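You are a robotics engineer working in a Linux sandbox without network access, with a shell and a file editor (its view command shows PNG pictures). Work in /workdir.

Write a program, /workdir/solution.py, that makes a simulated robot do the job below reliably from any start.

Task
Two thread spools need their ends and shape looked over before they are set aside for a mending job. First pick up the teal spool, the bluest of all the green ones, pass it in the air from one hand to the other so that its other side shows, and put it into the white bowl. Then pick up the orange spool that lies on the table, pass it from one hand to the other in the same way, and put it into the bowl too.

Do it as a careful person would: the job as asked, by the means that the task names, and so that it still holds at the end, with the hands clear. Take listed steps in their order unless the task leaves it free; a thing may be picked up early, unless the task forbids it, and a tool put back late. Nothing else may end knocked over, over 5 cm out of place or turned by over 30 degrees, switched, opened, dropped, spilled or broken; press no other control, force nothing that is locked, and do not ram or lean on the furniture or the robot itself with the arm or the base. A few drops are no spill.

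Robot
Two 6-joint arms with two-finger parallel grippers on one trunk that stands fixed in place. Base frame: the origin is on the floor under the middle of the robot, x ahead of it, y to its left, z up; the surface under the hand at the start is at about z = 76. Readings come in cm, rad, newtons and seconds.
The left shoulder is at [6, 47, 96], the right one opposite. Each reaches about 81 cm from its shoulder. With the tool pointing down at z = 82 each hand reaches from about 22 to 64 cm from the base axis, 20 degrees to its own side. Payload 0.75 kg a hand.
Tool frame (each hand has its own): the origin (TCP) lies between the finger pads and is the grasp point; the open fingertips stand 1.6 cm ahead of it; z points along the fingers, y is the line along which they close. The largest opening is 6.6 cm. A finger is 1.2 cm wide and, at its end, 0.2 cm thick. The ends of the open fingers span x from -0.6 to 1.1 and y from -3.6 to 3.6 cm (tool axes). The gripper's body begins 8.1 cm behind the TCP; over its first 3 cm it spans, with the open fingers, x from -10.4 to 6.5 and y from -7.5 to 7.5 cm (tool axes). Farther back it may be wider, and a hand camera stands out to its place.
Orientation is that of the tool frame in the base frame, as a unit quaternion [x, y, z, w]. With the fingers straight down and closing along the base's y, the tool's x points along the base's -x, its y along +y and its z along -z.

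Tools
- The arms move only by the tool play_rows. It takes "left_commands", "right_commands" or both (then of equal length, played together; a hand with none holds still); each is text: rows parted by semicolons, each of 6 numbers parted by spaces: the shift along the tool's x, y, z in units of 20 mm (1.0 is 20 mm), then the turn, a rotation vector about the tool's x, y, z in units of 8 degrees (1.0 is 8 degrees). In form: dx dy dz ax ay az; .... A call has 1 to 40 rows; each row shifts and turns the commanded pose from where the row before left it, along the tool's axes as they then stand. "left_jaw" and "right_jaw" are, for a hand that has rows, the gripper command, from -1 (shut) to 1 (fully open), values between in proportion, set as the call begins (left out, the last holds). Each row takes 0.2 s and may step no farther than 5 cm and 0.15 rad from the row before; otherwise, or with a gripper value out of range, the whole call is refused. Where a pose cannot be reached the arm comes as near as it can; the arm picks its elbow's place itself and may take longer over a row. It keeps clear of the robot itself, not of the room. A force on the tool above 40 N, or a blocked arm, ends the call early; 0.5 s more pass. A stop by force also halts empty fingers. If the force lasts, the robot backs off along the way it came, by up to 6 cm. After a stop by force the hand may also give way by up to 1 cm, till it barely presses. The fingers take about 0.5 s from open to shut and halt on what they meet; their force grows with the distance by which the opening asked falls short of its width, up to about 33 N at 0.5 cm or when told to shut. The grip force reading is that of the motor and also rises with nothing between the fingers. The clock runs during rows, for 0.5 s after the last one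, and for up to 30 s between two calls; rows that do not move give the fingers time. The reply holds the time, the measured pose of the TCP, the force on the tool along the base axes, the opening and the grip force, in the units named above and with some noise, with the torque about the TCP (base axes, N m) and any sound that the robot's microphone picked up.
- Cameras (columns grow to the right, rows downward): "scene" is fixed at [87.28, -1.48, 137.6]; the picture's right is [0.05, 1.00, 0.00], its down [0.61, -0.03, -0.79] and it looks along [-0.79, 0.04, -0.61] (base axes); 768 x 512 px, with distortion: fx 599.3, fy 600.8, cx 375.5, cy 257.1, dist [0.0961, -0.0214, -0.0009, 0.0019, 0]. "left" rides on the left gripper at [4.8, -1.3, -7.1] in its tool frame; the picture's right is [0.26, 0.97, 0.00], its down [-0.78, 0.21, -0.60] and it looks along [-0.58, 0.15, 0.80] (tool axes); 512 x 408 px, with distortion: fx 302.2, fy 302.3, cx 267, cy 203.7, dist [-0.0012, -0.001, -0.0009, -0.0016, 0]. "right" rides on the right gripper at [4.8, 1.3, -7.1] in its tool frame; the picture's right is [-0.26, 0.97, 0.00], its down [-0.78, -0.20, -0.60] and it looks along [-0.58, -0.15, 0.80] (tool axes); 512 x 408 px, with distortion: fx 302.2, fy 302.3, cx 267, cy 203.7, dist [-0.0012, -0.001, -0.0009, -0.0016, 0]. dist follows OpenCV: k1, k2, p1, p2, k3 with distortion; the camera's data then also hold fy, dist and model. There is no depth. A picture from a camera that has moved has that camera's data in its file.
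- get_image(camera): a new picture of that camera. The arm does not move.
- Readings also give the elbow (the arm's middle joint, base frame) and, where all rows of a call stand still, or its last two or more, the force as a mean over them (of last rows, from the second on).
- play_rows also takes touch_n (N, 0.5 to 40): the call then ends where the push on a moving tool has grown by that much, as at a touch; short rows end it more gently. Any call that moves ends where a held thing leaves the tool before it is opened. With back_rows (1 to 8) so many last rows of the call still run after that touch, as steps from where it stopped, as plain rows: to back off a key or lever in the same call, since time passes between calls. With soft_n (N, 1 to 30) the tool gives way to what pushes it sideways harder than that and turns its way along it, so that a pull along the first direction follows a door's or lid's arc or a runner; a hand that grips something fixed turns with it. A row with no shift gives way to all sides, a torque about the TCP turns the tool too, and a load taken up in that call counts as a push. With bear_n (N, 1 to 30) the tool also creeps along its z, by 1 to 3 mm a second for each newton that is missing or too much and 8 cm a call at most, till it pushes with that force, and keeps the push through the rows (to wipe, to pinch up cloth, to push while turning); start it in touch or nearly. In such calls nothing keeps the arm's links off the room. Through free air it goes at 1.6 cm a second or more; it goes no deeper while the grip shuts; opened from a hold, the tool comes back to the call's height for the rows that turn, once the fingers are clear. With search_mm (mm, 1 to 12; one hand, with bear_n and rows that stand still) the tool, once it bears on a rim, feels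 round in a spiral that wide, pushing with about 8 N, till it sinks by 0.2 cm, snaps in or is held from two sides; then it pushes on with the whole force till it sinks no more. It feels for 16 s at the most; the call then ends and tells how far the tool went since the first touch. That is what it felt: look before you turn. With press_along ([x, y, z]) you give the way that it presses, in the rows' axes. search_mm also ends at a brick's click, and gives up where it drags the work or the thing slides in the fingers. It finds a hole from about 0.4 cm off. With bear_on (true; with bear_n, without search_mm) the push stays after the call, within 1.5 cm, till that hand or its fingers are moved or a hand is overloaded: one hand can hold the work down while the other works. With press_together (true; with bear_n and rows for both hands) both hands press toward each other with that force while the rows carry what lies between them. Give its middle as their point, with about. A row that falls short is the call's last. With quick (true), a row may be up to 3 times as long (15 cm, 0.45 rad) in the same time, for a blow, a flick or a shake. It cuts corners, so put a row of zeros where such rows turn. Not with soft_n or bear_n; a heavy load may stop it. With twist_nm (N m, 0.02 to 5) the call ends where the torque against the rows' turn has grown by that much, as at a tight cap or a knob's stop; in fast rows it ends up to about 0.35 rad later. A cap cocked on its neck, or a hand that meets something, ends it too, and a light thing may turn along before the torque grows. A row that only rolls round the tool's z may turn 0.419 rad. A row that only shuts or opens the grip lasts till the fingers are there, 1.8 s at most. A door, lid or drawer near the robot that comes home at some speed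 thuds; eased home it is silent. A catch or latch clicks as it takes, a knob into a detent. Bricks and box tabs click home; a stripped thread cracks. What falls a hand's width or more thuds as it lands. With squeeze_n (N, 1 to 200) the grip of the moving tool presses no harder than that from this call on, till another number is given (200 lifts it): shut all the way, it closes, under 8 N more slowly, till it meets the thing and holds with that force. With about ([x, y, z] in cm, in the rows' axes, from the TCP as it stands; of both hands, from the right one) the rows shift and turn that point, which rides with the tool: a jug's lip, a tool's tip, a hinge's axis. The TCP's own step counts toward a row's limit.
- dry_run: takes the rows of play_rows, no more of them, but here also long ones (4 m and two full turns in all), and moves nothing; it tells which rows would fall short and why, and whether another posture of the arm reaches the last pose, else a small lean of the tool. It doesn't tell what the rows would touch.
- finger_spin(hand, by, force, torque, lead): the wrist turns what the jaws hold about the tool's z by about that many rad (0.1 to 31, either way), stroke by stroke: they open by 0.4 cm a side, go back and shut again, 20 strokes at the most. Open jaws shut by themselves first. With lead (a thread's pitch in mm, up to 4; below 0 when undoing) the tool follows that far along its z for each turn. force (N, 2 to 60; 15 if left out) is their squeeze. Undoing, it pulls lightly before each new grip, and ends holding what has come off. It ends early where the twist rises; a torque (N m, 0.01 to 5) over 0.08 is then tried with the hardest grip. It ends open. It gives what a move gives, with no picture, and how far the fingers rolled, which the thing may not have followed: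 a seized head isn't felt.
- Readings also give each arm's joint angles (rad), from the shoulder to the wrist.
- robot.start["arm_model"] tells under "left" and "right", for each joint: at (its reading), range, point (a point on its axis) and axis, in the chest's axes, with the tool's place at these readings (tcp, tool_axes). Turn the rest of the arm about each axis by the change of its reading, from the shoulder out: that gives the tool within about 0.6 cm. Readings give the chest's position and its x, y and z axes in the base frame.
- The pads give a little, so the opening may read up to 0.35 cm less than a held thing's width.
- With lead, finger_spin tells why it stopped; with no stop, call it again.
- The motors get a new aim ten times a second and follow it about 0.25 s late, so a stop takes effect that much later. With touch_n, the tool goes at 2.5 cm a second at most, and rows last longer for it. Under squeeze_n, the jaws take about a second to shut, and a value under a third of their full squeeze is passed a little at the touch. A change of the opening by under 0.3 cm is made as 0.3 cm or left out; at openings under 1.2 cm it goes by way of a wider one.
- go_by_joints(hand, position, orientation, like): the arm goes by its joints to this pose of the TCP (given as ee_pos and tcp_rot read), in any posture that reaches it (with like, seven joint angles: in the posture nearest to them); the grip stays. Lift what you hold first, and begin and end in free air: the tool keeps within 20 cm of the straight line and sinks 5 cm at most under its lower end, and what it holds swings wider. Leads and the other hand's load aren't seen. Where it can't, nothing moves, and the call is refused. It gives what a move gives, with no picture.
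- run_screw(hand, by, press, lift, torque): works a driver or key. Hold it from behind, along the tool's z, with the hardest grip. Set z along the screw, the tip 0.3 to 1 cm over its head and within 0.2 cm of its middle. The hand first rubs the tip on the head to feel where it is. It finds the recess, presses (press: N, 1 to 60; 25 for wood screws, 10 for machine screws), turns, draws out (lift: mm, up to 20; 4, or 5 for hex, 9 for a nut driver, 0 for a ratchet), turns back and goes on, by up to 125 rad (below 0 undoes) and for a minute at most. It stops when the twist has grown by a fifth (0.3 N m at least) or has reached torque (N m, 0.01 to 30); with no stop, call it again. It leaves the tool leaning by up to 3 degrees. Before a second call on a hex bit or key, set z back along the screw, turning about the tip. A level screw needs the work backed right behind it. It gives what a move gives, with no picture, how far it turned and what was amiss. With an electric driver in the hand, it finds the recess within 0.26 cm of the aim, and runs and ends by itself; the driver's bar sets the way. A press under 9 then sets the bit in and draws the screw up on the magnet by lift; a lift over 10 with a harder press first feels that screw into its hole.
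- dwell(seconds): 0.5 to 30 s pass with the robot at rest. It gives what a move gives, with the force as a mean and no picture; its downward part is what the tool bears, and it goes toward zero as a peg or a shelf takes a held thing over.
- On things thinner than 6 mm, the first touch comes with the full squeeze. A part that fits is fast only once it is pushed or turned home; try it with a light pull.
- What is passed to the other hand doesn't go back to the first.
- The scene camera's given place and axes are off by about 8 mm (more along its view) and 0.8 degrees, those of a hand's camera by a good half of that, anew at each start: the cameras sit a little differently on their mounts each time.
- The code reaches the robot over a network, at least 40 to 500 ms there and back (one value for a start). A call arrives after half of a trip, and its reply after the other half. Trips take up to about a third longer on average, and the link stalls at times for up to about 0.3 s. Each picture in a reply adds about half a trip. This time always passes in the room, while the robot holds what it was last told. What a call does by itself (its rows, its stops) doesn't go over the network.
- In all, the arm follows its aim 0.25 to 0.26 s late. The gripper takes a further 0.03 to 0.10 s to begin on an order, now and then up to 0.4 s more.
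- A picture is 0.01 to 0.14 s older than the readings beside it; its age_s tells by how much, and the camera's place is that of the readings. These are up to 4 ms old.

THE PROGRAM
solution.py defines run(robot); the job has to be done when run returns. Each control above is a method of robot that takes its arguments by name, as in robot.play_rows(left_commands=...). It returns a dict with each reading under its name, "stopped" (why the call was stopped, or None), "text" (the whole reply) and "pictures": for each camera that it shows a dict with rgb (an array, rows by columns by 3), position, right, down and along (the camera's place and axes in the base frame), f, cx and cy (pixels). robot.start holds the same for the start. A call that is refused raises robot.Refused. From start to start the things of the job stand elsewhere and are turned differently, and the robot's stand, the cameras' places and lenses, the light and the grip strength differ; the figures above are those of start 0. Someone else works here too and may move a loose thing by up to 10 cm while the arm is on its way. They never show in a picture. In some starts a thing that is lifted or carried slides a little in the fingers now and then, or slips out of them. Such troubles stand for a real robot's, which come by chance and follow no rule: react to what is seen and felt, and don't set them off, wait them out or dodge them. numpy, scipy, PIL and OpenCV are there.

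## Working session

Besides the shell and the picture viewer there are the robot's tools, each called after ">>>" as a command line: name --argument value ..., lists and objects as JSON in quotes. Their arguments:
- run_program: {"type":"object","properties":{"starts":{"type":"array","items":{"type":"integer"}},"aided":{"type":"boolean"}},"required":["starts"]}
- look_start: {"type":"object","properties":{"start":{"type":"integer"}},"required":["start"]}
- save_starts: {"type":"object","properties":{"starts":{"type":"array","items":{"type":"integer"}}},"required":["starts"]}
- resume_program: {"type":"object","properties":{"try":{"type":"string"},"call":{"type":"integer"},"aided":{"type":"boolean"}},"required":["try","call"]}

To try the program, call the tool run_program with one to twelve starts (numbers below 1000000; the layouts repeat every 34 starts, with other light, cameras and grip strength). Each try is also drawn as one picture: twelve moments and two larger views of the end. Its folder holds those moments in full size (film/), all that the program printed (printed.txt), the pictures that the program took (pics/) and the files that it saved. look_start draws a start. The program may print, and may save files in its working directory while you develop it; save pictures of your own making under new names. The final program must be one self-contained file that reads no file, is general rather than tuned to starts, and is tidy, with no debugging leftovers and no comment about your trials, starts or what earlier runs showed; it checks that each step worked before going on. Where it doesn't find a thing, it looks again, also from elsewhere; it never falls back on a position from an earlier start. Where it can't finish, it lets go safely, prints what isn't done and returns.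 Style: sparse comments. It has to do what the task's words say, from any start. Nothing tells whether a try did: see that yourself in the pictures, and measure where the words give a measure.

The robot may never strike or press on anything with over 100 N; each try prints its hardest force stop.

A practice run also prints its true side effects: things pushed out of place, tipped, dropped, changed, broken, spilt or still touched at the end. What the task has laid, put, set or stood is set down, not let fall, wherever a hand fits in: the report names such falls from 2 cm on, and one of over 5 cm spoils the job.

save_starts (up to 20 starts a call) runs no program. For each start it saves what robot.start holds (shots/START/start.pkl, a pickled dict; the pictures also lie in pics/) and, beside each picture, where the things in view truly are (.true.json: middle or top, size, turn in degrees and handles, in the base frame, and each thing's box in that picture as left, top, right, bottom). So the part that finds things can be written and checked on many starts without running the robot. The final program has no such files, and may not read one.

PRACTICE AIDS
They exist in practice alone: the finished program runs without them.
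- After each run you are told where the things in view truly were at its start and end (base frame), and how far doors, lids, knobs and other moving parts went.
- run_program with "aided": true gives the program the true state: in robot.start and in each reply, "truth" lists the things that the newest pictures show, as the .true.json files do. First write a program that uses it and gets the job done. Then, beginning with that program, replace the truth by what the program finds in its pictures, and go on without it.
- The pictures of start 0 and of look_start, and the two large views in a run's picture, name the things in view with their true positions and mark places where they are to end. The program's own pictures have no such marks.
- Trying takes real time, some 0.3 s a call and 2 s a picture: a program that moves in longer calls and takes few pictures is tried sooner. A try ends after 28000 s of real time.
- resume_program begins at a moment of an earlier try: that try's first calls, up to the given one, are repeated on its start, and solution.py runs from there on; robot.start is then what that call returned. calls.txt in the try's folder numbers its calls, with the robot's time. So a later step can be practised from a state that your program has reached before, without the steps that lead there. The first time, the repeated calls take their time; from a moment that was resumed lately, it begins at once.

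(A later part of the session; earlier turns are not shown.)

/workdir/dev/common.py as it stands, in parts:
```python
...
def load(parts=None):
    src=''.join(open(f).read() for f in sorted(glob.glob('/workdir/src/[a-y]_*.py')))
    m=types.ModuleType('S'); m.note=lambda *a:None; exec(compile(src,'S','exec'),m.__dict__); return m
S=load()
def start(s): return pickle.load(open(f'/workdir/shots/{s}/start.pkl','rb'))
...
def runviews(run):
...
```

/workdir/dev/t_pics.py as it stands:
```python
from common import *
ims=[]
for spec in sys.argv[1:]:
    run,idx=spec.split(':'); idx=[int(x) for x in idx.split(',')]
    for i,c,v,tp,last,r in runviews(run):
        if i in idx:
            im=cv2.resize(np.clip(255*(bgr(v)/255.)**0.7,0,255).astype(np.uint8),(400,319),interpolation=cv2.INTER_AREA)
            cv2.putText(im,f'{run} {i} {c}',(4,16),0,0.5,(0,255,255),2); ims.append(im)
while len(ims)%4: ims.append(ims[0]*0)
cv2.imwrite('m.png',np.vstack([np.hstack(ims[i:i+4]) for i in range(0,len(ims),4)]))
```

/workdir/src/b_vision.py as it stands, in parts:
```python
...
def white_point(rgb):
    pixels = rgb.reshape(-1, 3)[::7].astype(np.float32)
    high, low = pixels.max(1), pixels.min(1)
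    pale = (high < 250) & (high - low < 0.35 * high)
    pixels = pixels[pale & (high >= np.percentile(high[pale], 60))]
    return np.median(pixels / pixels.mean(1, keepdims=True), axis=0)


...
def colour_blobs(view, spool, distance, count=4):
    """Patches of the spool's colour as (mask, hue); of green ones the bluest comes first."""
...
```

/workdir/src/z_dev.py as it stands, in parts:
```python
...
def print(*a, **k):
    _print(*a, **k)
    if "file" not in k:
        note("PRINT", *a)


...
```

>>> run_program --starts '[9,11,12,13,14,15,16,17,19,20]' --aided true

```text
start 9: the program ran to its end; ended at 176 s after 108 calls; force stops 0; side effects: none; picture: runs/013_start9/film.png
truly, at the start (base frame, cm): thread spool middle [44.6, -8.4, 77.8], turned -60.0 degrees; damping bowl middle [30.5, 5.9, 78.6], turned 156.0 degrees; thread spool middle [44.5, 5.5, 77.4], turned -60.0 degrees; moss green thread spool middle [56.8, 17.8, 77.5], turned 34.0 degrees; forest green thread spool middle [60.1, 9.4, 77.5], turned 33.0 degrees; forest green thread spool middle [59.6, 19.5, 77.5], turned 33.0 degrees; taped bottle green thread spool middle [60.9, 1.6, 77.7], turned 34.0 degrees; forest green thread spool middle [62.8, 10.8, 77.5], turned 33.0 degrees; lint roller middle [61.9, 29.6, 78.5], turned 1.0 degrees; taped bottle green thread spool middle [63.6, 3.6, 77.7], turned 34.0 degrees; taped forest green thread spool middle [65.4, 12.6, 77.6], turned 33.0 degrees; taped jade green thread spool middle [66.4, 5.6, 77.7], turned 34.0 degrees; leaf green thread spool middle [64.0, -3.1, 77.7], turned 33.0 degrees; taped jade green thread spool middle [68.0, 14.2, 77.5], turned 33.0 degrees; taped leaf green thread spool middle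 [69.7, 7.0, 77.7], turned 34.0 degrees; felt patch middle [57.0, 38.5, 76.1], turned -85.0 degrees
truly, at the end (base frame, cm): thread spool middle [30.2, 6.6, 78.5], turned -73.0 degrees; damping bowl middle [30.5, 5.5, 78.6], turned 157.0 degrees; thread spool middle [31.0, 3.5, 79.3], turned 77.0 degrees; tailors chalk middle [55.2, -36.9, 76.3], turned -70.0 degrees; button middle [54.9, -28.7, 76.6], turned 10.0 degrees; felt patch middle [57.0, 38.5, 76.1], turned -85.0 degrees; button middle [55.8, -23.9, 76.6], turned -40.0 degrees; button middle [54.7, -21.2, 76.6], turned -90.0 degrees; lint roller middle [61.9, 29.6, 78.5], turned 1.0 degrees; button middle [57.4, -26.2, 76.6], turned 110.0 degrees; button tray middle [57.0, -25.0, 76.9], turned -87.0 degrees; button middle [59.2, -28.8, 76.6], turned 160.0 degrees; moss green thread spool middle [56.8, 17.8, 77.5], turned 34.0 degrees; button middle [58.9, -21.6, 76.6], turned 60.0 degrees; forest green thread spool middle [59.6, 19.5, 77.5], turned 33.0 degrees; tape dispenser middle [67.0, -38.0, 78.7], turned -8.0 degrees
truly, parts that move: stitch pattern dial turns from -60 (shut) to 60 (open) degrees: -60 at the start, -60 to -60 on the way, -60 at the end; power switch slides from 0 (shut) to 22 (open) mm: 0 at the start, 0 to 0 on the way, 0 at the end; lint roller drum turns from 0 (shut) to 360 (open) degrees: 0 at the start, 0 to 0 on the way, 0 at the end
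orange spool: it isn't where it was

start 11: the program ran to its end; ended at 190 s after 98 calls; force stops 0; side effects: none; picture: runs/013_start11/film.png
truly, at the start (base frame, cm): thread spool middle [44.6, -8.4, 77.8], turned -60.0 degrees; damping bowl middle [29.5, 5.7, 78.6], turned 6.0 degrees; thread spool middle [44.5, 5.5, 77.4], turned -60.0 degrees; button middle [54.7, -21.2, 76.6], turned -90.0 degrees; button middle [55.8, -23.9, 76.6], turned -40.0 degrees; button tray middle [57.0, -25.0, 76.9], turned -87.0 degrees; button middle [54.9, -28.7, 76.6], turned 10.0 degrees; button middle [58.9, -21.6, 76.6], turned 60.0 degrees; moss green thread spool middle [56.8, 17.8, 77.5], turned 34.0 degrees; button middle [57.4, -26.2, 76.6], turned 110.0 degrees; taped bottle green thread spool middle [60.9, 1.6, 77.7], turned 34.0 degrees; forest green thread spool middle [59.6, 19.5, 77.5], turned 33.0 degrees; button middle [59.2, -28.8, 76.6], turned 160.0 degrees; leaf green thread spool middle [64.0, -3.1, 77.7], turned 33.0 degrees; forest green thread spool middle [60.1, 9.4, 77.5], turned 33.0 degrees; lint roller middle [61.9, 29.6, 78.5], turned 1.0 degrees
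truly, at the end (base frame, cm): thread spool middle [29.6, 7.2, 78.6], turned -90.0 degrees; damping bowl middle [29.6, 6.0, 78.6], turned 7.0 degrees; thread spool middle [28.8, 4.0, 78.6], turned -98.0 degrees; tailors chalk middle [55.2, -36.9, 76.3], turned -70.0 degrees; button middle [54.9, -28.7, 76.6], turned 10.0 degrees; felt patch middle [57.1, 38.5, 76.1], turned -85.0 degrees; button middle [55.8, -23.9, 76.6], turned -40.0 degrees; button middle [54.7, -21.2, 76.6], turned -90.0 degrees; lint roller middle [61.9, 29.6, 78.5], turned 1.0 degrees; button middle [57.4, -26.2, 76.6], turned 110.0 degrees; button tray middle [57.0, -25.0, 76.9], turned -87.0 degrees; button middle [59.2, -28.8, 76.6], turned 160.0 degrees; moss green thread spool middle [56.8, 17.8, 77.5], turned 34.0 degrees; button middle [58.9, -21.6, 76.6], turned 60.0 degrees; forest green thread spool middle [59.6, 19.5, 77.5], turned 33.0 degrees; tape dispenser middle [67.0, -38.0, 78.7], turned -8.0 degrees
truly, parts that move: power switch slides from 0 (shut) to 22 (open) mm: 0 at the start, 0 to 0 on the way, 0 at the end; lint roller drum turns from 0 (shut) to 360 (open) degrees: 0 at the start, 0 to 0 on the way, 0 at the end; stitch length dial turns from -60 (shut) to 60 (open) degrees: -20 at the start, -20 to -20 on the way, -20 at the end

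start 12: the program ran to its end; ended at 35 s after 52 calls; force stops 0; side effects: none; picture: runs/013_start12/film.png
truly, at the start (base frame, cm): thread spool middle [49.6, -8.4, 77.8], turned -60.0 degrees; damping bowl middle [36.5, 3.3, 78.6], turned -27.0 degrees; thread spool middle [49.5, 5.5, 77.4], turned -60.0 degrees; button middle [59.7, -21.2, 76.6], turned -90.0 degrees; button middle [60.8, -23.9, 76.6], turned -40.0 degrees; button middle [59.9, -28.7, 76.6], turned 10.0 degrees; button tray middle [62.0, -25.0, 76.9], turned -87.0 degrees; button middle [62.4, -26.2, 76.6], turned 110.0 degrees; button middle [63.9, -21.6, 76.6], turned 60.0 degrees; button middle [64.2, -28.8, 76.6], turned 160.0 degrees; tailors chalk middle [60.2, -36.9, 76.3], turned -70.0 degrees; taped bottle green thread spool middle [65.9, 1.6, 77.7], turned 34.0 degrees; leaf green thread spool middle [69.0, -3.1, 77.7], turned 33.0 degrees; taped bottle green thread spool middle [68.6, 3.6, 77.7], turned 34.0 degrees; snap fastener middle [74.1, -24.3, 76.6], turned -90.0 degrees; snap fastener middle [74.8, -20.1, 76.6], turned -90.0 degrees
truly, at the end (base frame, cm): thread spool middle [49.6, -8.4, 77.8], turned -60.0 degrees; damping bowl middle [36.5, 3.3, 78.6], turned -27.0 degrees; thread spool middle [49.5, 5.5, 77.4], turned -60.0 degrees; tailors chalk middle [60.2, -36.9, 76.3], turned -70.0 degrees; button middle [59.9, -28.7, 76.6], turned 10.0 degrees; felt patch middle [62.1, 38.5, 76.1], turned -85.0 degrees; button middle [60.8, -23.9, 76.6], turned -40.0 degrees; button middle [59.7, -21.2, 76.6], turned -90.0 degrees; lint roller middle [66.9, 29.6, 78.5], turned 1.0 degrees; button middle [62.4, -26.2, 76.6], turned 110.0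 degrees; button tray middle [62.0, -25.0, 76.9], turned -87.0 degrees; button middle [64.2, -28.8, 76.6], turned 160.0 degrees; moss green thread spool middle [61.8, 17.8, 77.5], turned 34.0 degrees; button middle [63.9, -21.6, 76.6], turned 60.0 degrees; forest green thread spool middle [64.6, 19.5, 77.5], turned 33.0 degrees
teal spool: it isn't where it was
teal spool: it isn't where it was
teal spool: it isn't where it was
teal spool: it isn't where it was
teal spool: it isn't where it was
teal spool: it isn't where it was
teal spool: it isn't where it was
teal spool: it isn't where it was
teal spool: it isn't where it was
teal spool: it isn't where it was
Not done: the teal spool hasn't been passed over and put into the bowl.
Not done: the orange spool hasn't been passed over and put into the bowl.

start 13: the program ran to its end; ended at 154 s after 93 calls; force stops 0; side effects: none; picture: runs/013_start13/film.png
truly, at the start (base frame, cm): thread spool middle [44.6, -8.4, 77.8], turned -60.0 degrees; damping bowl middle [30.6, 10.1, 78.6], turned 19.0 degrees; thread spool middle [44.5, 5.5, 77.4], turned -60.0 degrees; moss green thread spool middle [56.8, 17.8, 77.5], turned 34.0 degrees; button middle [54.7, -21.2, 76.6], turned -90.0 degrees; forest green thread spool middle [59.6, 19.5, 77.5], turned 33.0 degrees; lint roller middle [61.9, 29.6, 78.5], turned 1.0 degrees; button middle [55.8, -23.9, 76.6], turned -40.0 degrees; button middle [58.9, -21.6, 76.6], turned 60.0 degrees; button tray middle [57.0, -25.0, 76.9], turned -87.0 degrees; forest green thread spool middle [60.1, 9.4, 77.5], turned 33.0 degrees; taped bottle green thread spool middle [60.9, 1.6, 77.7], turned 34.0 degrees; button middle [54.9, -28.7, 76.6],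 turned 10.0 degrees; button middle [57.4, -26.2, 76.6], turned 110.0 degrees; leaf green thread spool middle [64.0, -3.1, 77.7], turned 33.0 degrees; forest green thread spool middle [62.8, 10.8, 77.5], turned 33.0 degrees
truly, at the end (base frame, cm): thread spool middle [30.6, 11.0, 78.5], turned -92.0 degrees; damping bowl middle [30.7, 10.1, 78.6], turned 17.0 degrees; thread spool middle [31.5, 7.7, 78.8], turned -71.0 degrees; tailors chalk middle [55.2, -36.9, 76.3], turned -70.0 degrees; button middle [54.9, -28.7, 76.6], turned 10.0 degrees; felt patch middle [57.1, 38.5, 76.1], turned -85.0 degrees; button middle [55.8, -23.9, 76.6], turned -40.0 degrees; lint roller middle [61.9, 29.6, 78.5], turned 1.0 degrees; button middle [57.4, -26.2, 76.6], turned 110.0 degrees; button tray middle [57.0, -25.0, 76.9], turned -87.0 degrees; button middle [59.2, -28.8, 76.6], turned 160.0 degrees; moss green thread spool middle [56.8, 17.8, 77.5], turned 34.0 degrees; forest green thread spool middle [59.6, 19.5, 77.5], turned 33.0 degrees; tape dispenser middle [67.0, -38.0, 78.7], turned -8.0 degrees; lint roller drum middle [67.8, 29.7, 78.5], turned to 0.0 degrees (shut 0.0, open 360.0); sticky tape roll middle [69.2, -38.3, 80.5], turned -8.0 degrees
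truly, parts that move: stitch length dial turns from -60 (shut) to 60 (open) degrees: -20 at the start, -20 to -20 on the way, -20 at the end; lint roller drum turns from 0 (shut) to 360 (open) degrees: 0 at the start, 0 to 0 on the way, 0 at the end

start 14: the program ran to its end; ended at 170 s after 93 calls; force stops 0; side effects: none; picture: runs/013_start14/film.png
truly, at the start (base frame, cm): thread spool middle [44.6, -18.4, 77.8], turned -60.0 degrees; damping bowl middle [31.6, 2.9, 78.6], turned -174.0 degrees; thread spool middle [44.5, -4.5, 77.4], turned -60.0 degrees; moss green thread spool middle [56.8, 7.8, 77.5], turned 34.0 degrees; lint roller middle [61.9, 19.6, 78.5], turned 1.0 degrees; forest green thread spool middle [59.6, 9.5, 77.5], turned 33.0 degrees; forest green thread spool middle [60.1, -0.6, 77.5], turned 33.0 degrees; felt patch middle [57.0, 28.5, 76.1], turned -85.0 degrees; forest green thread spool middle [62.8, 0.8, 77.5], turned 33.0 degrees; taped forest green thread spool middle [65.4, 2.6, 77.6], turned 33.0 degrees; taped bottle green thread spool middle [60.9, -8.4, 77.7], turned 34.0 degrees; lint roller drum middle [67.8, 19.7, 78.5], turned to 0.0 degrees (shut 0.0, open 360.0); taped bottle green thread spool middle [63.6, -6.4, 77.7], turned 34.0 degrees; taped jade green thread spool middle [68.0, 4.2, 77.5], turned 33.0 degrees; button middle [54.7, -31.2, 76.6], turned -90.0 degrees
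truly, at the end (base frame, cm): thread spool middle [31.6, 4.0, 78.5], turned -92.0 degrees; damping bowl middle [31.6, 2.9, 78.6], turned -174.0 degrees; thread spool middle [30.7, 0.8, 78.7], turned -96.0 degrees; button middle [54.9, -38.7, 76.6], turned 10.0 degrees; button middle [54.7, -31.2, 76.6], turned -90.0 degrees; button middle [55.8, -33.9, 76.6], turned -40.0 degrees; button tray middle [57.0, -35.0, 76.9], turned -87.0 degrees; tailors chalk middle [55.2, -46.9, 76.3], turned -70.0 degrees; button middle [57.4, -36.2, 76.6], turned 110.0 degrees; felt patch middle [57.0, 28.5, 76.1], turned -85.0 degrees; button middle [58.9, -31.6, 76.6], turned 60.0 degrees; button middle [59.2, -38.8, 76.6], turned 160.0 degrees; lint roller middle [61.9, 19.6, 78.5], turned 1.0 degrees; tape dispenser middle [67.0, -48.0, 78.7], turned -8.0 degrees; moss green thread spool middle [56.8, 7.8, 77.5], turned 34.0 degrees; sticky tape roll middle [69.2, -48.3, 80.5], turned -8.0 degrees
truly, parts that move: lint roller drum turns from 0 (shut) to 360 (open) degrees: 0 at the start, 0 to 0 on the way, 0 at the end; power switch slides from 0 (shut) to 22 (open) mm: 0 at the start, 0 to 0 on the way, 0 at the end; handwheel turns from 0 (shut) to 360 (open) degrees: -0 at the start, -0 to -0 on the way, -0 at the end

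start 15: the program ran to its end; ended at 178 s after 93 calls; force stops 0; side effects: none; picture: runs/013_start15/film.png
truly, at the start (base frame, cm): thread spool middle [44.6, -13.4, 77.8], turned -60.0 degrees; damping bowl middle [29.0, -0.1, 78.6], turned 133.0 degrees; thread spool middle [44.5, 0.5, 77.4], turned -60.0 degrees; moss green thread spool middle [56.8, 12.8, 77.5], turned 34.0 degrees; button middle [54.7, -26.2, 76.6], turned -90.0 degrees; button middle [55.8, -28.9, 76.6], turned -40.0 degrees; forest green thread spool middle [60.1, 4.4, 77.5], turned 33.0 degrees; forest green thread spool middle [59.6, 14.5, 77.5], turned 33.0 degrees; button middle [54.9, -33.7, 76.6], turned 10.0 degrees; button tray middle [57.0, -30.0, 76.9], turned -87.0 degrees; button middle [58.9, -26.6, 76.6], turned 60.0 degrees; button middle [57.4, -31.2, 76.6], turned 110.0 degrees; forest green thread spool middle [62.8, 5.8, 77.5], turned 33.0 degrees; taped bottle green thread spool middle [60.9, -3.4, 77.7], turned 34.0 degrees; lint roller middle [61.9, 24.6, 78.5], turned 1.0 degrees; button middle [59.2, -33.8, 76.6], turned 160.0 degrees
truly, at the end (base frame, cm): thread spool middle [28.6, 1.7, 78.6], turned -83.0 degrees; damping bowl middle [28.7, 0.5, 78.6], turned 131.0 degrees; thread spool middle [28.9, -1.7, 78.7], turned -74.0 degrees; button middle [54.9, -33.7, 76.6], turned 10.0 degrees; tailors chalk middle [55.2, -41.9, 76.3], turned -70.0 degrees; button middle [54.7, -26.2, 76.6], turned -90.0 degrees; button middle [55.8, -28.9, 76.6], turned -40.0 degrees; button tray middle [57.0, -30.0, 76.9], turned -87.0 degrees; button middle [57.4, -31.2, 76.6], turned 110.0 degrees; button middle [59.2, -33.8, 76.6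], turned 160.0 degrees; lint roller middle [61.9, 24.6, 78.5], turned 1.0 degrees; button middle [58.9, -26.6, 76.6], turned 60.0 degrees; moss green thread spool middle [56.8, 12.8, 77.5], turned 34.0 degrees; forest green thread spool middle [59.6, 14.5, 77.5], turned 33.0 degrees; tape dispenser middle [67.0, -43.0, 78.7], turned -8.0 degrees; sticky tape roll middle [69.2, -43.3, 80.5], turned -8.0 degrees
truly, parts that move: stitch length dial turns from -60 (shut) to 60 (open) degrees: -20 at the start, -20 to -20 on the way, -20 at the end; stitch pattern dial turns from -60 (shut) to 60 (open) degrees: -60 at the start, -60 to -60 on the way, -60 at the end; lint roller drum turns from 0 (shut) to 360 (open) degrees: 0 at the start, 0 to 0 on the way, 0 at the end; handwheel turns from 0 (shut) to 360 (open) degrees: -0 at the start, -0 to -0 on the way, -0 at the end; power switch slides from 0 (shut) to 22 (open) mm: 0 at the start, 0 to 0 on the way, 0 at the end

start 16: the program ran to its end; ended at 180 s after 94 calls; force stops 0; side effects: none; picture: runs/013_start16/film.png
truly, at the start (base frame, cm): thread spool middle [49.6, -13.4, 77.8], turned -60.0 degrees; damping bowl middle [33.8, -4.4, 78.6], turned 11.0 degrees; thread spool middle [49.5, 0.5, 77.4], turned -60.0 degrees; moss green thread spool middle [61.8, 12.8, 77.5], turned 34.0 degrees
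truly, at the end (base frame, cm): thread spool middle [34.7, -4.2, 78.5], turned -154.0 degrees; damping bowl middle [33.9, -4.2, 78.6], turned 13.0 degrees; thread spool middle [31.8, -5.5, 78.9], turned 27.0 degrees; button middle [59.9, -33.7, 76.6], turned 10.0 degrees; tailors chalk middle [60.2, -41.9, 76.3], turned -70.0 degrees; button middle [59.7, -26.2, 76.6], turned -90.0 degrees; button middle [60.8, -28.9, 76.6], turned -40.0 degrees; felt patch middle [62.0, 33.5, 76.1], turned -85.0 degrees; button tray middle [62.0, -30.0, 76.9], turned -87.0 degrees; button middle [62.4, -31.2, 76.6], turned 110.0 degrees; button middle [64.2, -33.8, 76.6], turned 160.0 degrees; lint roller middle [66.9, 24.6, 78.5], turned 1.0 degrees; button middle [63.9, -26.6, 76.6], turned 60.0 degrees; power switch middle [65.5, 51.1, 79.6], slid to 0.0 (shut 0.0, open 2.2); moss green thread spool middle [61.8, 12.8, 77.5], turned 34.0 degrees
truly, parts that move: stitch pattern dial turns from -60 (shut) to 60 (open) degrees: -60 at the start, -60 to -60 on the way, -60 at the end; power switch slides from 0 (shut) to 22 (open) mm: 0 at the start, 0 to 0 on the way, 0 at the end; lint roller drum turns from 0 (shut) to 360 (open) degrees: 0 at the start, 0 to 0 on the way, 0 at the end; stitch length dial turns from -60 (shut) to 60 (open) degrees: -20 at the start, -20 to -20 on the way, -20 at the end

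start 17: the program ran to its end; ended at 187 s after 92 calls; force stops 0; side effects: none; picture: runs/013_start17/film.png
truly, at the start (base frame, cm): thread spool middle [44.6, -8.4, 77.8], turned -60.0 degrees; damping bowl middle [30.3, 4.8, 78.6], turned 117.0 degrees; thread spool middle [44.5, 5.5, 77.4], turned -60.0 degrees; button middle [54.7, -21.2, 76.6], turned -90.0 degrees; moss green thread spool middle [56.8, 17.8, 77.5], turned 34.0 degrees; button middle [55.8, -23.9, 76.6], turned -40.0 degrees; button middle [54.9, -28.7, 76.6], turned 10.0 degrees; button tray middle [57.0, -25.0, 76.9], turned -87.0 degrees; button middle [58.9, -21.6, 76.6], turned 60.0 degrees; button middle [57.4, -26.2, 76.6], turned 110.0 degrees; forest green thread spool middle [59.6, 19.5, 77.5], turned 33.0 degrees; forest green thread spool middle [60.1, 9.4, 77.5], turned 33.0 degrees; lint roller middle [61.9, 29.6, 78.5], turned 1.0 degrees; button middle [59.2, -28.8, 76.6], turned 160.0 degrees; forest green thread spool middle [62.8, 10.8, 77.5], turned 33.0 degrees; taped bottle green thread spool middle [60.9, 1.6, 77.7], turned 34.0 degrees
truly, at the end (base frame, cm): thread spool middle [30.3, 6.2, 78.5], turned -85.0 degrees; damping bowl middle [30.4, 5.2, 78.6], turned 118.0 degrees; thread spool middle [29.8, 2.9, 78.7], turned -94.0 degrees; tailors chalk middle [55.2, -36.9, 76.3], turned -70.0 degrees; button middle [54.9, -28.7, 76.6], turned 10.0 degrees; button middle [55.8, -23.9, 76.6], turned -40.0 degrees; button middle [54.7, -21.2, 76.6], turned -90.0 degrees; button middle [57.4, -26.2, 76.6], turned 110.0 degrees; button tray middle [57.0, -25.0, 76.9], turned -87.0 degrees; button middle [59.2, -28.8, 76.6], turned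 160.0 degrees; button middle [58.9, -21.6, 76.6], turned 60.0 degrees; tape dispenser middle [67.0, -38.0, 78.7], turned -8.0 degrees; sticky tape roll middle [69.2, -38.3, 80.5], turned -8.0 degrees; sponge middle [66.5, -47.0, 77.6]
truly, parts that move: power switch slides from 0 (shut) to 22 (open) mm: 0 at the start, 0 to 0 on the way, 0 at the end; handwheel turns from 0 (shut) to 360 (open) degrees: -0 at the start, -0 to -0 on the way, -0 at the end

start 19: the program ran to its end; ended at 169 s after 93 calls; force stops 0; side effects: none; picture: runs/013_start19/film.png
truly, at the start (base frame, cm): thread spool middle [44.6, -8.4, 77.8], turned -60.0 degrees; damping bowl middle [30.2, 10.4, 78.6], turned 35.0 degrees; thread spool middle [44.5, 5.5, 77.4], turned -60.0 degrees; moss green thread spool middle [56.8, 17.8, 77.5], turned 34.0 degrees; forest green thread spool middle [59.6, 19.5, 77.5], turned 33.0 degrees; forest green thread spool middle [60.1, 9.4, 77.5], turned 33.0 degrees; lint roller middle [61.9, 29.6, 78.5], turned 1.0 degrees; forest green thread spool middle [62.8, 10.8, 77.5], turned 33.0 degrees; taped bottle green thread spool middle [60.9, 1.6, 77.7], turned 34.0 degrees; button middle [54.7, -21.2, 76.6], turned -90.0 degrees; taped forest green thread spool middle [65.4, 12.6, 77.6], turned 33.0 degrees; taped bottle green thread spool middle [63.6, 3.6, 77.7], turned 34.0 degrees
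truly, at the end (base frame, cm): thread spool middle [30.5, 11.4, 78.5], turned -97.0 degrees; damping bowl middle [30.2, 10.4, 78.6], turned 35.0 degrees; thread spool middle [30.0, 8.2, 78.7], turned -97.0 degrees; tailors chalk middle [55.2, -36.9, 76.3], turned -70.0 degrees; button middle [54.9, -28.7, 76.6], turned 10.0 degrees; felt patch middle [57.1, 38.5, 76.1], turned -85.0 degrees; button middle [55.8, -23.9, 76.6], turned -40.0 degrees; button middle [54.7, -21.2, 76.6], turned -90.0 degrees; lint roller middle [61.9, 29.6, 78.5], turned 1.0 degrees; button middle [57.4, -26.2, 76.6], turned 110.0 degrees; button tray middle [57.0, -25.0, 76.9], turned -87.0 degrees; button middle [59.2, -28.8, 76.6], turned 160.0 degrees; moss green thread spool middle [56.8, 17.8, 77.5], turned 34.0 degrees; button middle [58.9, -21.6, 76.6], turned 60.0 degrees; forest green thread spool middle [59.6, 19.5, 77.5], turned 33.0 degrees; tape dispenser middle [67.0, -38.0, 78.7], turned -8.0 degrees
truly, parts that move: power switch slides from 0 (shut) to 22 (open) mm: 0 at the start, 0 to 0 on the way, 0 at the end; lint roller drum turns from 0 (shut) to 360 (open) degrees: 0 at the start, 0 to 0 on the way, 0 at the end; stitch length dial turns from -60 (shut) to 60 (open) degrees: -20 at the start, -20 to -20 on the way, -20 at the end; stitch pattern dial turns from -60 (shut) to 60 (open) degrees: -60 at the start, -60 to -60 on the way, -60 at the end; handwheel turns from 0 (shut) to 360 (open) degrees: -0 at the start, -0 to -0 on the way, -0 at the end

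start 20: the program ran to its end; ended at 248 s after 137 calls; force stops 0; side effects: none; picture: runs/013_start20/film.png
truly, at the start (base frame, cm): thread spool middle [49.6, -13.4, 77.8], turned -60.0 degrees; damping bowl middle [34.3, -0.5, 78.6], turned -137.0 degrees; thread spool middle [49.5, 0.5, 77.4], turned -60.0 degrees; button middle [59.7, -26.2, 76.6], turned -90.0 degrees; button middle [60.8, -28.9, 76.6], turned -40.0 degrees; button middle [59.9, -33.7, 76.6], turned 10.0 degrees; button tray middle [62.0, -30.0, 76.9], turned -87.0 degrees; button middle [63.9, -26.6, 76.6], turned 60.0 degrees; button middle [62.4, -31.2, 76.6], turned 110.0 degrees; moss green thread spool middle [61.8, 12.8, 77.5], turned 34.0 degrees; button middle [64.2, -33.8, 76.6], turned 160.0 degrees; forest green thread spool middle [64.6, 14.5, 77.5], turned 33.0 degrees; taped bottle green thread spool middle [65.9, -3.4, 77.7], turned 34.0 degrees; tailors chalk middle [60.2, -41.9, 76.3], turned -70.0 degrees; forest green thread spool middle [65.1, 4.4, 77.5], turned 33.0 degrees; leaf green thread spool middle [69.0, -8.1, 77.7], turned 33.0 degrees
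truly, at the end (base frame, cm): thread spool middle [34.2, -1.2, 78.5], turned -134.0 degrees; damping bowl middle [34.5, -0.5, 78.6], turned -136.0 degrees; thread spool middle [36.4, 1.1, 78.8], turned -139.0 degrees; button middle [59.9, -33.7, 76.6], turned 10.0 degrees; tailors chalk middle [60.2, -41.9, 76.3], turned -70.0 degrees; button middle [59.7, -26.2, 76.6], turned -90.0 degrees; button middle [60.8, -28.9, 76.6], turned -40.0 degrees; felt patch middle [62.1, 33.5, 76.1], turned -85.0 degrees; button tray middle [62.0, -30.0, 76.9], turned -87.0 degrees; button middle [62.4, -31.2, 76.6], turned 110.0 degrees; button middle [64.2, -33.8, 76.6], turned 160.0 degrees; button middle [63.9, -26.6, 76.6], turned 60.0 degrees; lint roller middle [66.9, 24.6, 78.5], turned 1.0 degrees; moss green thread spool middle [61.8, 12.8, 77.5], turned 34.0 degrees
truly, parts that move: lint roller drum turns from 0 (shut) to 360 (open) degrees: 0 at the start, 0 to 0 on the way, 0 at the end; stitch length dial turns from -60 (shut) to 60 (open) degrees: -20 at the start, -20 to -20 on the way, -20 at the end; stitch pattern dial turns from -60 (shut) to 60 (open) degrees: -60 at the start, -60 to -60 on the way, -60 at the end; power switch slides from 0 (shut) to 22 (open) mm: 0 at the start, 0 to 0 on the way, 0 at the end
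teal spool: it isn't where it was
teal spool: the bowl isn't where it was
teal spool: the bowl isn't where it was
```

```bash
cd /workdir/dev; head -12 ../runs/013_start12/notes.txt | cut -c1-200; echo; grep -v truth ../runs/013_start20/notes.txt | cut -c1-150 | sed -n '1,75p'; python3 t_pics.py 013_start12:6,11
```

```text
[1 t=0]    truth scene [('thread', [49.6, -8.4, 77.8]), ('dampin', [36.5, 3.3, 78.6]), ('thread', [49.5, 5.5, 77.4])]
[1 t=0] bowl score 0.91 share 1.00 scale 1.00
[1 t=0] bowl from afar [36.44  4.32 81.  ]
[2 t=0]    truth scene [('thread', [49.6, -8.4, 77.8]), ('dampin', [36.5, 3.3, 78.6]), ('thread', [49.5, 5.5, 77.4])]
[2 t=0] search Sight(centre=array([49.13, -7.16, 77.56]), axis=array([ 0.86,  0.5 , -0.03]), hue=156.001220703125)
[2 t=0] plans []
[2 t=0] plans [('right', 1.48)]
[6 t=6]    truth right [('thread', [49.6, -8.4, 77.8]), ('dampin', [36.5, 3.3, 78.6]), ('thread', [49.5, 5.5, 77.4])]
[6 t=6] hover right None
[6 t=6] PRINT teal spool: it isn't where it was
[7 t=6]    truth scene [('thread', [49.6, -8.4, 77.8]), ('dampin', [36.5, 3.3, 78.6]), ('thread', [49.5, 5.5, 77.4])]
[7 t=6] bowl score 0.63 share 0.87 scale 0.97

[1 t=0] bowl score 0.78 share 1.00 scale 0.92
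[1 t=0] bowl from afar [34.56 -0.66 81.  ]
[2 t=0] search Sight(centre=array([ 48.57, -13.57,  78.09]), axis=array([0.87, 0.5 , 0.01]), hue=155.43890380859375)
[2 t=0] plans []
[2 t=0] plans [('right', 1.02)]
[6 t=7] hover right Sight(centre=array([ 49.5 , -13.08,  77.53]), axis=array([ 0.85,  0.53, -0.02]), hue=155.90867614746094)
[6 t=7] grip [0. 0. 0.] 0.1499999999999999 5.9 [-0.85 -0.53  0.02] cost 0.93
[9 t=12] PRINT teal spool: it isn't where it was
[11 t=15] bowl score 0.80 share 1.00 scale 0.92
[11 t=15] bowl from afar [34.56 -0.66 81.  ]
[12 t=15] search Sight(centre=array([ 42.7 , -17.08,  77.91]), axis=array([ 0.86,  0.51, -0.02]), hue=154.4801025390625)
[14 t=20] search Sight(centre=array([ 42.75, -17.08,  78.  ]), axis=array([ 0.86,  0.5 , -0.01]), hue=154.57778930664062)
[16 t=24] search None
[18 t=27] search Sight(centre=array([ 48.32, -18.19,  76.91]), axis=array([-0.91, -0.41,  0.  ]), hue=155.17254638671875)
[18 t=27] plans []
[18 t=27] plans [('right', 1.0)]
[22 t=35] hover right Sight(centre=array([ 43.82, -16.73,  77.69]), axis=array([ 0.84,  0.54, -0.02]), hue=155.8284912109375)
[22 t=35] grip [0. 0. 0.] 0.1499999999999999 5.9 [-0.84 -0.54  0.02] cost 0.86
[25 t=40] station [0.5, 0, -4.2] miss [-0.02  0.03 -0.15] centre [ 43.84 -16.69  77.72] axis [1. 0. 0.] hue 155
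[27 t=42] station [0, 0, 0] miss [ 0.24 -0.15  0.14] centre [ 43.82 -16.78  77.72] axis [1.   0.01 0.01] hue 155
[30 t=46] in hand right [-0.77 -0.02  0.28] [ 1.    0.02 -0.04] 3.33
[32 t=52] in hand right [-0.73  0.    0.13] [ 1.    0.01 -0.06] 3.25
[35 t=60] standoff Sight(centre=array([41.93, -0.54, 90.37]), axis=array([ 0.98,  0.17, -0.06]), hue=154.24130249023438)
[37 t=63] station [0.6, 0, -4.5] miss [-0.34  0.51  0.67] centre [41.53 -1.14 90.94] axis [ 0.99 -0.02 -0.15] hue 154
[39 t=66] station [0, 0, 0] miss [0.08 0.4  0.17] centre [41.63 -1.22 91.35] axis [ 0.99  0.   -0.12] hue 153
[40 t=68] both 3.25 3.4
[44 t=76] in hand left [-1.47 -0.02  0.74] [ 1.    0.03 -0.08] 3.4
[46 t=84] in hand left [-1.52 -0.02  0.77] [ 0.99  0.02 -0.11] 3.4
[46 t=84] bowl score 0.36 share 0.40 scale 1.03
[46 t=84] bowl seen [34.45 -1.81 81.42]
[48 t=90] in hand left [-1.55 -0.01  0.8 ] [ 0.99  0.02 -0.11] 3.4
[48 t=90] bowl score 0.30 share 0.30 scale 1.02
[48 t=90] bowl seen [34.04 -2.15 81.2 ]
[48 t=90] release at [ 0.75  0.45 -2.16] x [-0.7   0.7  -0.17] z [ 0.22 -0.02 -0.98]
[51 t=96] lower 1.0 [-0.03 -0.   -0.03]
[52 t=97] lower 0.5 [-0.03 -0.   -0.01]
[53 t=99] lower 0.0 [-0.11 -0.05  0.09]
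[54 t=99] bowl score 0.27 share 0.52 scale 1.12
[54 t=99] bowl seen None
[54 t=99] PRINT teal spool: the bowl isn't where it was
[56 t=102] bowl score 0.60 share 0.81 scale 0.97
[56 t=102] bowl from afar [33.39 -0.07 81.  ]
[57 t=102] in hand left [-1.57  0.02  0.87] [ 1.    0.03 -0.07] 3.4
[59 t=107] in hand left [-1.53 -0.01  0.77] [ 0.99  0.02 -0.11] 3.4
[59 t=107] bowl score 0.53 share 0.51 scale 1.01
[59 t=107] bowl seen [34.33 -1.81 81.16]
[61 t=113] in hand left [-1.55 -0.01  0.8 ] [ 0.99  0.01 -0.11] 3.4
[61 t=113] bowl score 0.29 share 0.31 scale 1.02
[61 t=113] bowl seen [33.98 -2.15 81.2 ]
[61 t=113] release at [ 0.75  0.45 -2.15] x [-0.7   0.7  -0.17] z [ 0.22 -0.02 -0.98]
[64 t=119] lower 1.0 [-0.07 -0.05 -0.  ]
[65 t=120] lower 0.5 [-0.03 -0.11  0.03]
[66 t=122] lower 0.0 [-0.15 -0.06  0.01]
[67 t=122] bowl score 0.29 share 0.56 scale 0.88
[67 t=122] bowl seen None
[67 t=122] PRINT teal spool: the bowl isn't where it was
[69 t=125] bowl score 0.62 share 0.82 scale 0.92
[69 t=125] bowl from afar [34.56 -0.66 81.  ]
[70 t=125] in hand left [-1.58  0.01  0.84] [ 1.    0.02 -0.09] 3.4
[72 t=130] in hand left [-1.55  0.    0.81] [ 1.    0.02 -0.1 ] 3.4
[72 t=130] bowl score 0.45 share 0.49 scale 1.02
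[72 t=130] bowl seen [34.42 -1.71 81.33]
[74 t=135] in hand left [-1.56  0.02  0.78] [ 0.99  0.01 -0.11] 3.38
[74 t=135] bowl score 0.28 share 0.31 scale 1.02
[74 t=135] bowl seen [34.07 -2.17 81.2 ]
[74 t=135] release at [ 0.75  0.45 -2.16] x [-0.7   0.7  -0.17] z [ 0.22 -0.02 -0.98]
[77 t=141] lower 1.0 [-0.08  0.1   0.  ]
[78 t=142] lower 0.5 [-0.03  0.06 -0.02]
[79 t=144] lower 0.0 [ 0.05 -0.1   0.11]
[80 t=144] bowl score 0.29 share 0.50 scale 1.06
[80 t=144] bowl seen [34.1  -2.49 81.25]
[84 t=149] came free by 0.182 4.2
[88 t=154] bowl score 0.67 share 0.91 scale 1.03
[88 t=154] bowl seen [34.65 -2.51 81.42]
[88 t=154] in bowl teal spool (array([ 0.33, -0.06, -2.53]), array([ 0.7 , -0.72,  0.02]), 154)
```

View /workdir/dev/m.png

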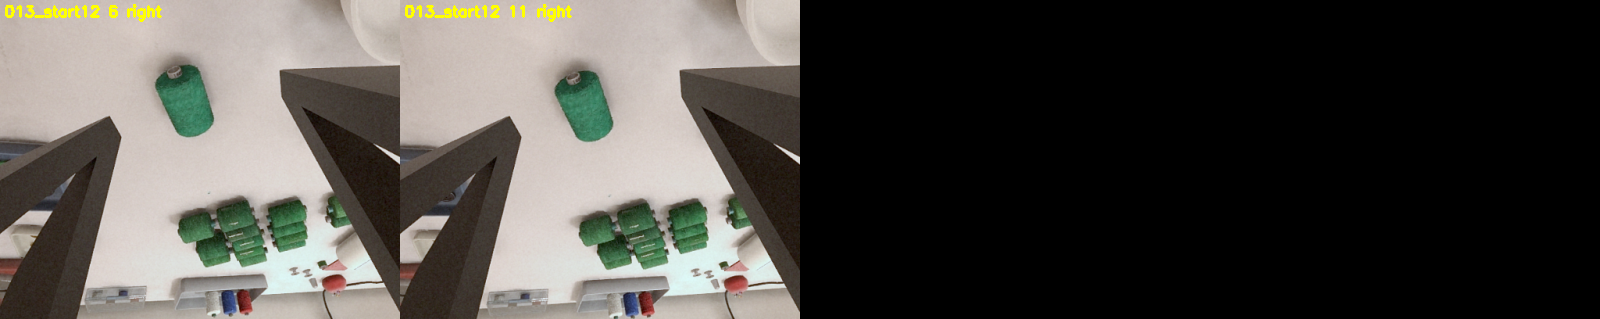

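```bash
cd /workdir/dev; cat > t_wb.py <<'E'
from common import *
run=sys.argv[1]
L=pickle.load(open(f'/workdir/runs/{run}/log.pkl','rb')); d=L[0]
for c,p in d['pictures'].items(): print(c,S.white_point(p['rgb']))
for i,c,v,tp,last,r in runviews(run)[:12]:
    print(i,c,S.white_point(r['pictures'][c]['rgb']),[(int(b.sum()),round(h,1)) for b,h in S.colour_blobs(v,S.TEAL,18 if c!='scene' else 70)])
cv2.imwrite('m.png',np.hstack([d['pictures']['right']['rgb'],d['pictures']['left']['rgb'],L[6]['pictures']['right']['rgb']])[:,:,::-1])
E
python3 t_wb.py 013_start12
```

```text
scene [1.06 1.01 0.94]
right [1.21 0.96 0.82]
left [1.07 1.   0.93]
0 scene [1.06 1.01 0.94] [(916, 155.9), (159, 148.7), (2271, 141.8), (713, 142.9)]
0 right [1.21 0.96 0.82] [(1072, 149.5), (682, 127.5), (702, 127.4)]
0 left [1.07 1.   0.93] [(2522, 139.7), (1176, 139.8), (896, 137.0), (592, 128.5)]
1 scene [1.06 1.01 0.94] [(920, 155.9), (164, 148.9), (2270, 141.9), (710, 143.2)]
2 scene [1.06 1.01 0.94] [(919, 156.0), (158, 148.9), (2589, 141.5), (714, 143.0)]
6 right [1.21 0.97 0.82] [(3983, 149.5), (1865, 130.1), (2066, 128.4), (883, 128.6)]
7 scene [1.06 1.01 0.94] [(917, 155.9), (153, 149.4), (2415, 141.5), (709, 142.9)]
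8 scene [1.06 1.01 0.94] [(914, 156.1), (160, 149.1), (713, 143.0), (2454, 141.5)]
11 right [1.21 0.97 0.82] [(3881, 149.5), (1798, 130.7), (2062, 128.2), (897, 127.0)]
12 scene [1.06 1.01 0.94] [(918, 155.8), (158, 149.7), (2444, 141.3), (719, 142.9)]
13 scene [1.06 1.01 0.94] [(914, 155.9), (158, 149.4), (720, 142.8), (2449, 141.4)]
16 right [1.21 0.97 0.82] [(3955, 149.8), (1752, 130.6), (2111, 128.5), (876, 128.1)]
```

View /workdir/dev/m.png

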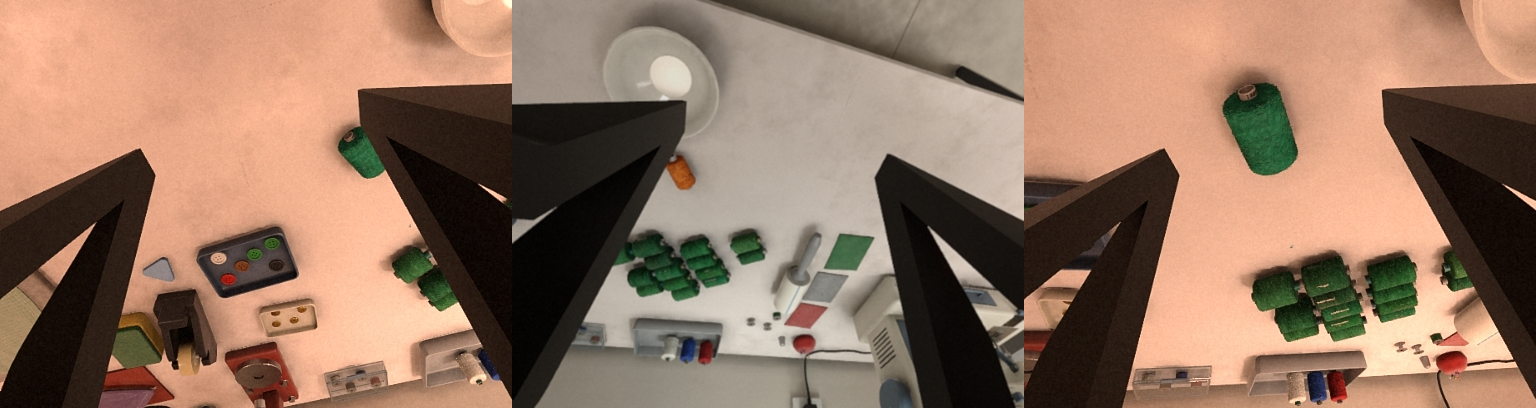

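>>> save_starts --starts '[100,101,102,103,104,105,106,107,108,109,110,111,112,113,114,115,116,117,118,119]'

```text
shots/100: start.pkl, pics/000_scene.true.json, pics/000_right.true.json, pics/000_left.true.json
shots/101: start.pkl, pics/000_scene.true.json, pics/000_right.true.json, pics/000_left.true.json
shots/102: start.pkl, pics/000_scene.true.json, pics/000_right.true.json, pics/000_left.true.json
shots/103: start.pkl, pics/000_scene.true.json, pics/000_right.true.json, pics/000_left.true.json
shots/104: start.pkl, pics/000_scene.true.json, pics/000_right.true.json, pics/000_left.true.json
shots/105: start.pkl, pics/000_scene.true.json, pics/000_right.true.json, pics/000_left.true.json
shots/106: start.pkl, pics/000_scene.true.json, pics/000_right.true.json, pics/000_left.true.json
shots/107: start.pkl, pics/000_scene.true.json, pics/000_right.true.json, pics/000_left.true.json
shots/108: start.pkl, pics/000_scene.true.json, pics/000_right.true.json, pics/000_left.true.json
shots/109: start.pkl, pics/000_scene.true.json, pics/000_right.true.json, pics/000_left.true.json
shots/110: start.pkl, pics/000_scene.true.json, pics/000_right.true.json, pics/000_left.true.json
shots/111: start.pkl, pics/000_scene.true.json, pics/000_right.true.json, pics/000_left.true.json
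shots/112: start.pkl, pics/000_scene.true.json, pics/000_right.true.json, pics/000_left.true.json
shots/113: start.pkl, pics/000_scene.true.json, pics/000_right.true.json, pics/000_left.true.json
shots/114: start.pkl, pics/000_scene.true.json, pics/000_right.true.json, pics/000_left.true.json
shots/115: start.pkl, pics/000_scene.true.json, pics/000_right.true.json, pics/000_left.true.json
shots/116: start.pkl, pics/000_scene.true.json, pics/000_right.true.json, pics/000_left.true.json
shots/117: start.pkl, pics/000_scene.true.json, pics/000_right.true.json, pics/000_left.true.json
shots/118: start.pkl, pics/000_scene.true.json, pics/000_right.true.json, pics/000_left.true.json
shots/119: start.pkl, pics/000_scene.true.json, pics/000_right.true.json, pics/000_left.true.json
```

>>> save_starts --starts '[120,121,122,123,124,125,126,127,128,129,130,131,132,133,134,135,136,137,138,139]'

```text
shots/120: start.pkl, pics/000_scene.true.json, pics/000_right.true.json, pics/000_left.true.json
shots/121: start.pkl, pics/000_scene.true.json, pics/000_right.true.json, pics/000_left.true.json
shots/122: start.pkl, pics/000_scene.true.json, pics/000_right.true.json, pics/000_left.true.json
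shots/123: start.pkl, pics/000_scene.true.json, pics/000_right.true.json, pics/000_left.true.json
shots/124: start.pkl, pics/000_scene.true.json, pics/000_right.true.json, pics/000_left.true.json
shots/125: start.pkl, pics/000_scene.true.json, pics/000_right.true.json, pics/000_left.true.json
shots/126: start.pkl, pics/000_scene.true.json, pics/000_right.true.json, pics/000_left.true.json
shots/127: start.pkl, pics/000_scene.true.json, pics/000_right.true.json, pics/000_left.true.json
shots/128: start.pkl, pics/000_scene.true.json, pics/000_right.true.json, pics/000_left.true.json
shots/129: start.pkl, pics/000_scene.true.json, pics/000_right.true.json, pics/000_left.true.json
shots/130: start.pkl, pics/000_scene.true.json, pics/000_right.true.json, pics/000_left.true.json
shots/131: start.pkl, pics/000_scene.true.json, pics/000_right.true.json, pics/000_left.true.json
shots/132: start.pkl, pics/000_scene.true.json, pics/000_right.true.json, pics/000_left.true.json
shots/133: start.pkl, pics/000_scene.true.json, pics/000_right.true.json, pics/000_left.true.json
shots/134: start.pkl, pics/000_scene.true.json, pics/000_right.true.json, pics/000_left.true.json
shots/135: start.pkl, pics/000_scene.true.json, pics/000_right.true.json, pics/000_left.true.json
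shots/136: start.pkl, pics/000_scene.true.json, pics/000_right.true.json, pics/000_left.true.json
shots/137: start.pkl, pics/000_scene.true.json, pics/000_right.true.json, pics/000_left.true.json
shots/138: start.pkl, pics/000_scene.true.json, pics/000_right.true.json, pics/000_left.true.json
shots/139: start.pkl, pics/000_scene.true.json, pics/000_right.true.json, pics/000_left.true.json
```

>>> save_starts --starts '[140,141,142,143,144,145,146,147,148,149,150,151,152,153,154,155,156,157,158,159]'

```text
shots/140: start.pkl, pics/000_scene.true.json, pics/000_right.true.json, pics/000_left.true.json
shots/141: start.pkl, pics/000_scene.true.json, pics/000_right.true.json, pics/000_left.true.json
shots/142: start.pkl, pics/000_scene.true.json, pics/000_right.true.json, pics/000_left.true.json
shots/143: start.pkl, pics/000_scene.true.json, pics/000_right.true.json, pics/000_left.true.json
shots/144: start.pkl, pics/000_scene.true.json, pics/000_right.true.json, pics/000_left.true.json
shots/145: start.pkl, pics/000_scene.true.json, pics/000_right.true.json, pics/000_left.true.json
shots/146: start.pkl, pics/000_scene.true.json, pics/000_right.true.json, pics/000_left.true.json
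shots/147: start.pkl, pics/000_scene.true.json, pics/000_right.true.json, pics/000_left.true.json
shots/148: start.pkl, pics/000_scene.true.json, pics/000_right.true.json, pics/000_left.true.json
shots/149: start.pkl, pics/000_scene.true.json, pics/000_right.true.json, pics/000_left.true.json
shots/150: start.pkl, pics/000_scene.true.json, pics/000_right.true.json, pics/000_left.true.json
shots/151: start.pkl, pics/000_scene.true.json, pics/000_right.true.json, pics/000_left.true.json
shots/152: start.pkl, pics/000_scene.true.json, pics/000_right.true.json, pics/000_left.true.json
shots/153: start.pkl, pics/000_scene.true.json, pics/000_right.true.json, pics/000_left.true.json
shots/154: start.pkl, pics/000_scene.true.json, pics/000_right.true.json, pics/000_left.true.json
shots/155: start.pkl, pics/000_scene.true.json, pics/000_right.true.json, pics/000_left.true.json
shots/156: start.pkl, pics/000_scene.true.json, pics/000_right.true.json, pics/000_left.true.json
shots/157: start.pkl, pics/000_scene.true.json, pics/000_right.true.json, pics/000_left.true.json
shots/158: start.pkl, pics/000_scene.true.json, pics/000_right.true.json, pics/000_left.true.json
shots/159: start.pkl, pics/000_scene.true.json, pics/000_right.true.json, pics/000_left.true.json
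```

```bash
cd /workdir/dev; cat t_start.py; cat > t_wb2.py <<'E'
from common import *
d=start(12)
for c in ('right','scene'):
  px=d['pictures'][c]['rgb'].astype(np.float32); px=cv2.blur(px,(5,5)).reshape(-1,3)
  g=px[:,1]
  for lo in range(10,250,20):
    m=(g>=lo)&(g<lo+20)
    if m.sum()>200: print(c,lo,m.sum(),np.median(px[m]/px[m,1:2],0),np.median(px[m],0))
E
python3 t_wb2.py
```

```text
from common import *
M,X,MNT=pickle.load(open('/workdir/dev/finger.pkl','rb'))
E={}
for s in range(40):
    d=start(s); T=truth(s); t0=time.time(); line=f'{s:2d}'
    for i,h in enumerate(('left','right')):
        m=mount(d,h)
        E.setdefault('mount',[]).append(m[0]-MNT[h][0]-X[2*s+i,:3] if m else np.full(3,9))
    t1=time.time()
    pic=d['pictures']['scene']; v=S.View(pic,S.white_point(pic['rgb']),S.camera_pose(pic))
    for sp,t in zip((S.TEAL,S.ORANGE),T):
        r=S.find_lying(v,sp,lambda c:True,np.linalg.norm(v.position-[45,0,76]),spread=0.7)
        line+=f' | {r.centre-t} yaw {yaw(r.axis):.0f} hue {r.hue:.0f}' if r else ' | none'
        if r: E.setdefault(sp.name,[]).append(np.r_[r.centre-t,yaw(r.axis)-30])
    line+=' greens '+str([round(h) for b,h in S.colour_blobs(v,S.TEAL,80)])
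    print(line,'%.2f %.2f'%(t1-t0,time.time()-t1))
for k,e in E.items(): print(k,np.mean(e,0),np.std(e,0),np.abs(e).max(0))
right 10 27102 [1.57 1.   0.69] [40.48 26.   17.96]
right 30 18627 [1.5  1.   0.72] [54.2  37.16 25.72]
right 50 6792 [1.45 1.   0.74] [84.18 59.6  44.94]
right 70 6545 [1.38 1.   0.75] [105.84  79.92  57.92]
right 90 6478 [1.34 1.   0.77] [134.8  100.94  77.08]
right 110 6967 [1.36 1.   0.79] [161.6  119.84  95.32]
right 130 11657 [1.36 1.   0.79] [189.4  139.96 111.84]
right 150 46259 [1.38 1.   0.81] [225.32 163.48 131.84]
right 170 53657 [1.37 1.   0.81] [240.8  175.88 142.6 ]
right 190 11080 [1.29 1.   0.82] [253.96 197.36 162.64]
right 210 1342 [1.2  1.   0.83] [254.12 212.4  176.2 ]
scene 10 38186 [1.11 1.   0.86] [26.12 23.64 20.44]
scene 30 33899 [1.08 1.   0.89] [41.72 38.68 34.  ]
scene 50 42129 [1.06 1.   0.93] [64.48 60.84 55.32]
scene 70 22136 [1.06 1.   0.92] [83.08 77.6  68.72]
scene 90 11735 [1.1  1.   0.82] [109.76 101.2   82.88]
scene 110 29551 [1.09 1.   0.85] [132.   122.24 102.88]
scene 130 33504 [1.08 1.   0.87] [150.92 139.8  121.64]
scene 150 25858 [1.06 1.   0.89] [170.82 161.4  144.12]
scene 170 60723 [1.06 1.   0.93] [196.4  184.64 171.28]
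scene 190 41484 [1.05 1.   0.93] [207.76 197.64 184.36]
scene 210 30845 [1.03 1.   0.94] [226.16 218.48 206.32]
scene 230 19133 [1.03 1.   0.95] [247.92 238.6  226.2 ]
```

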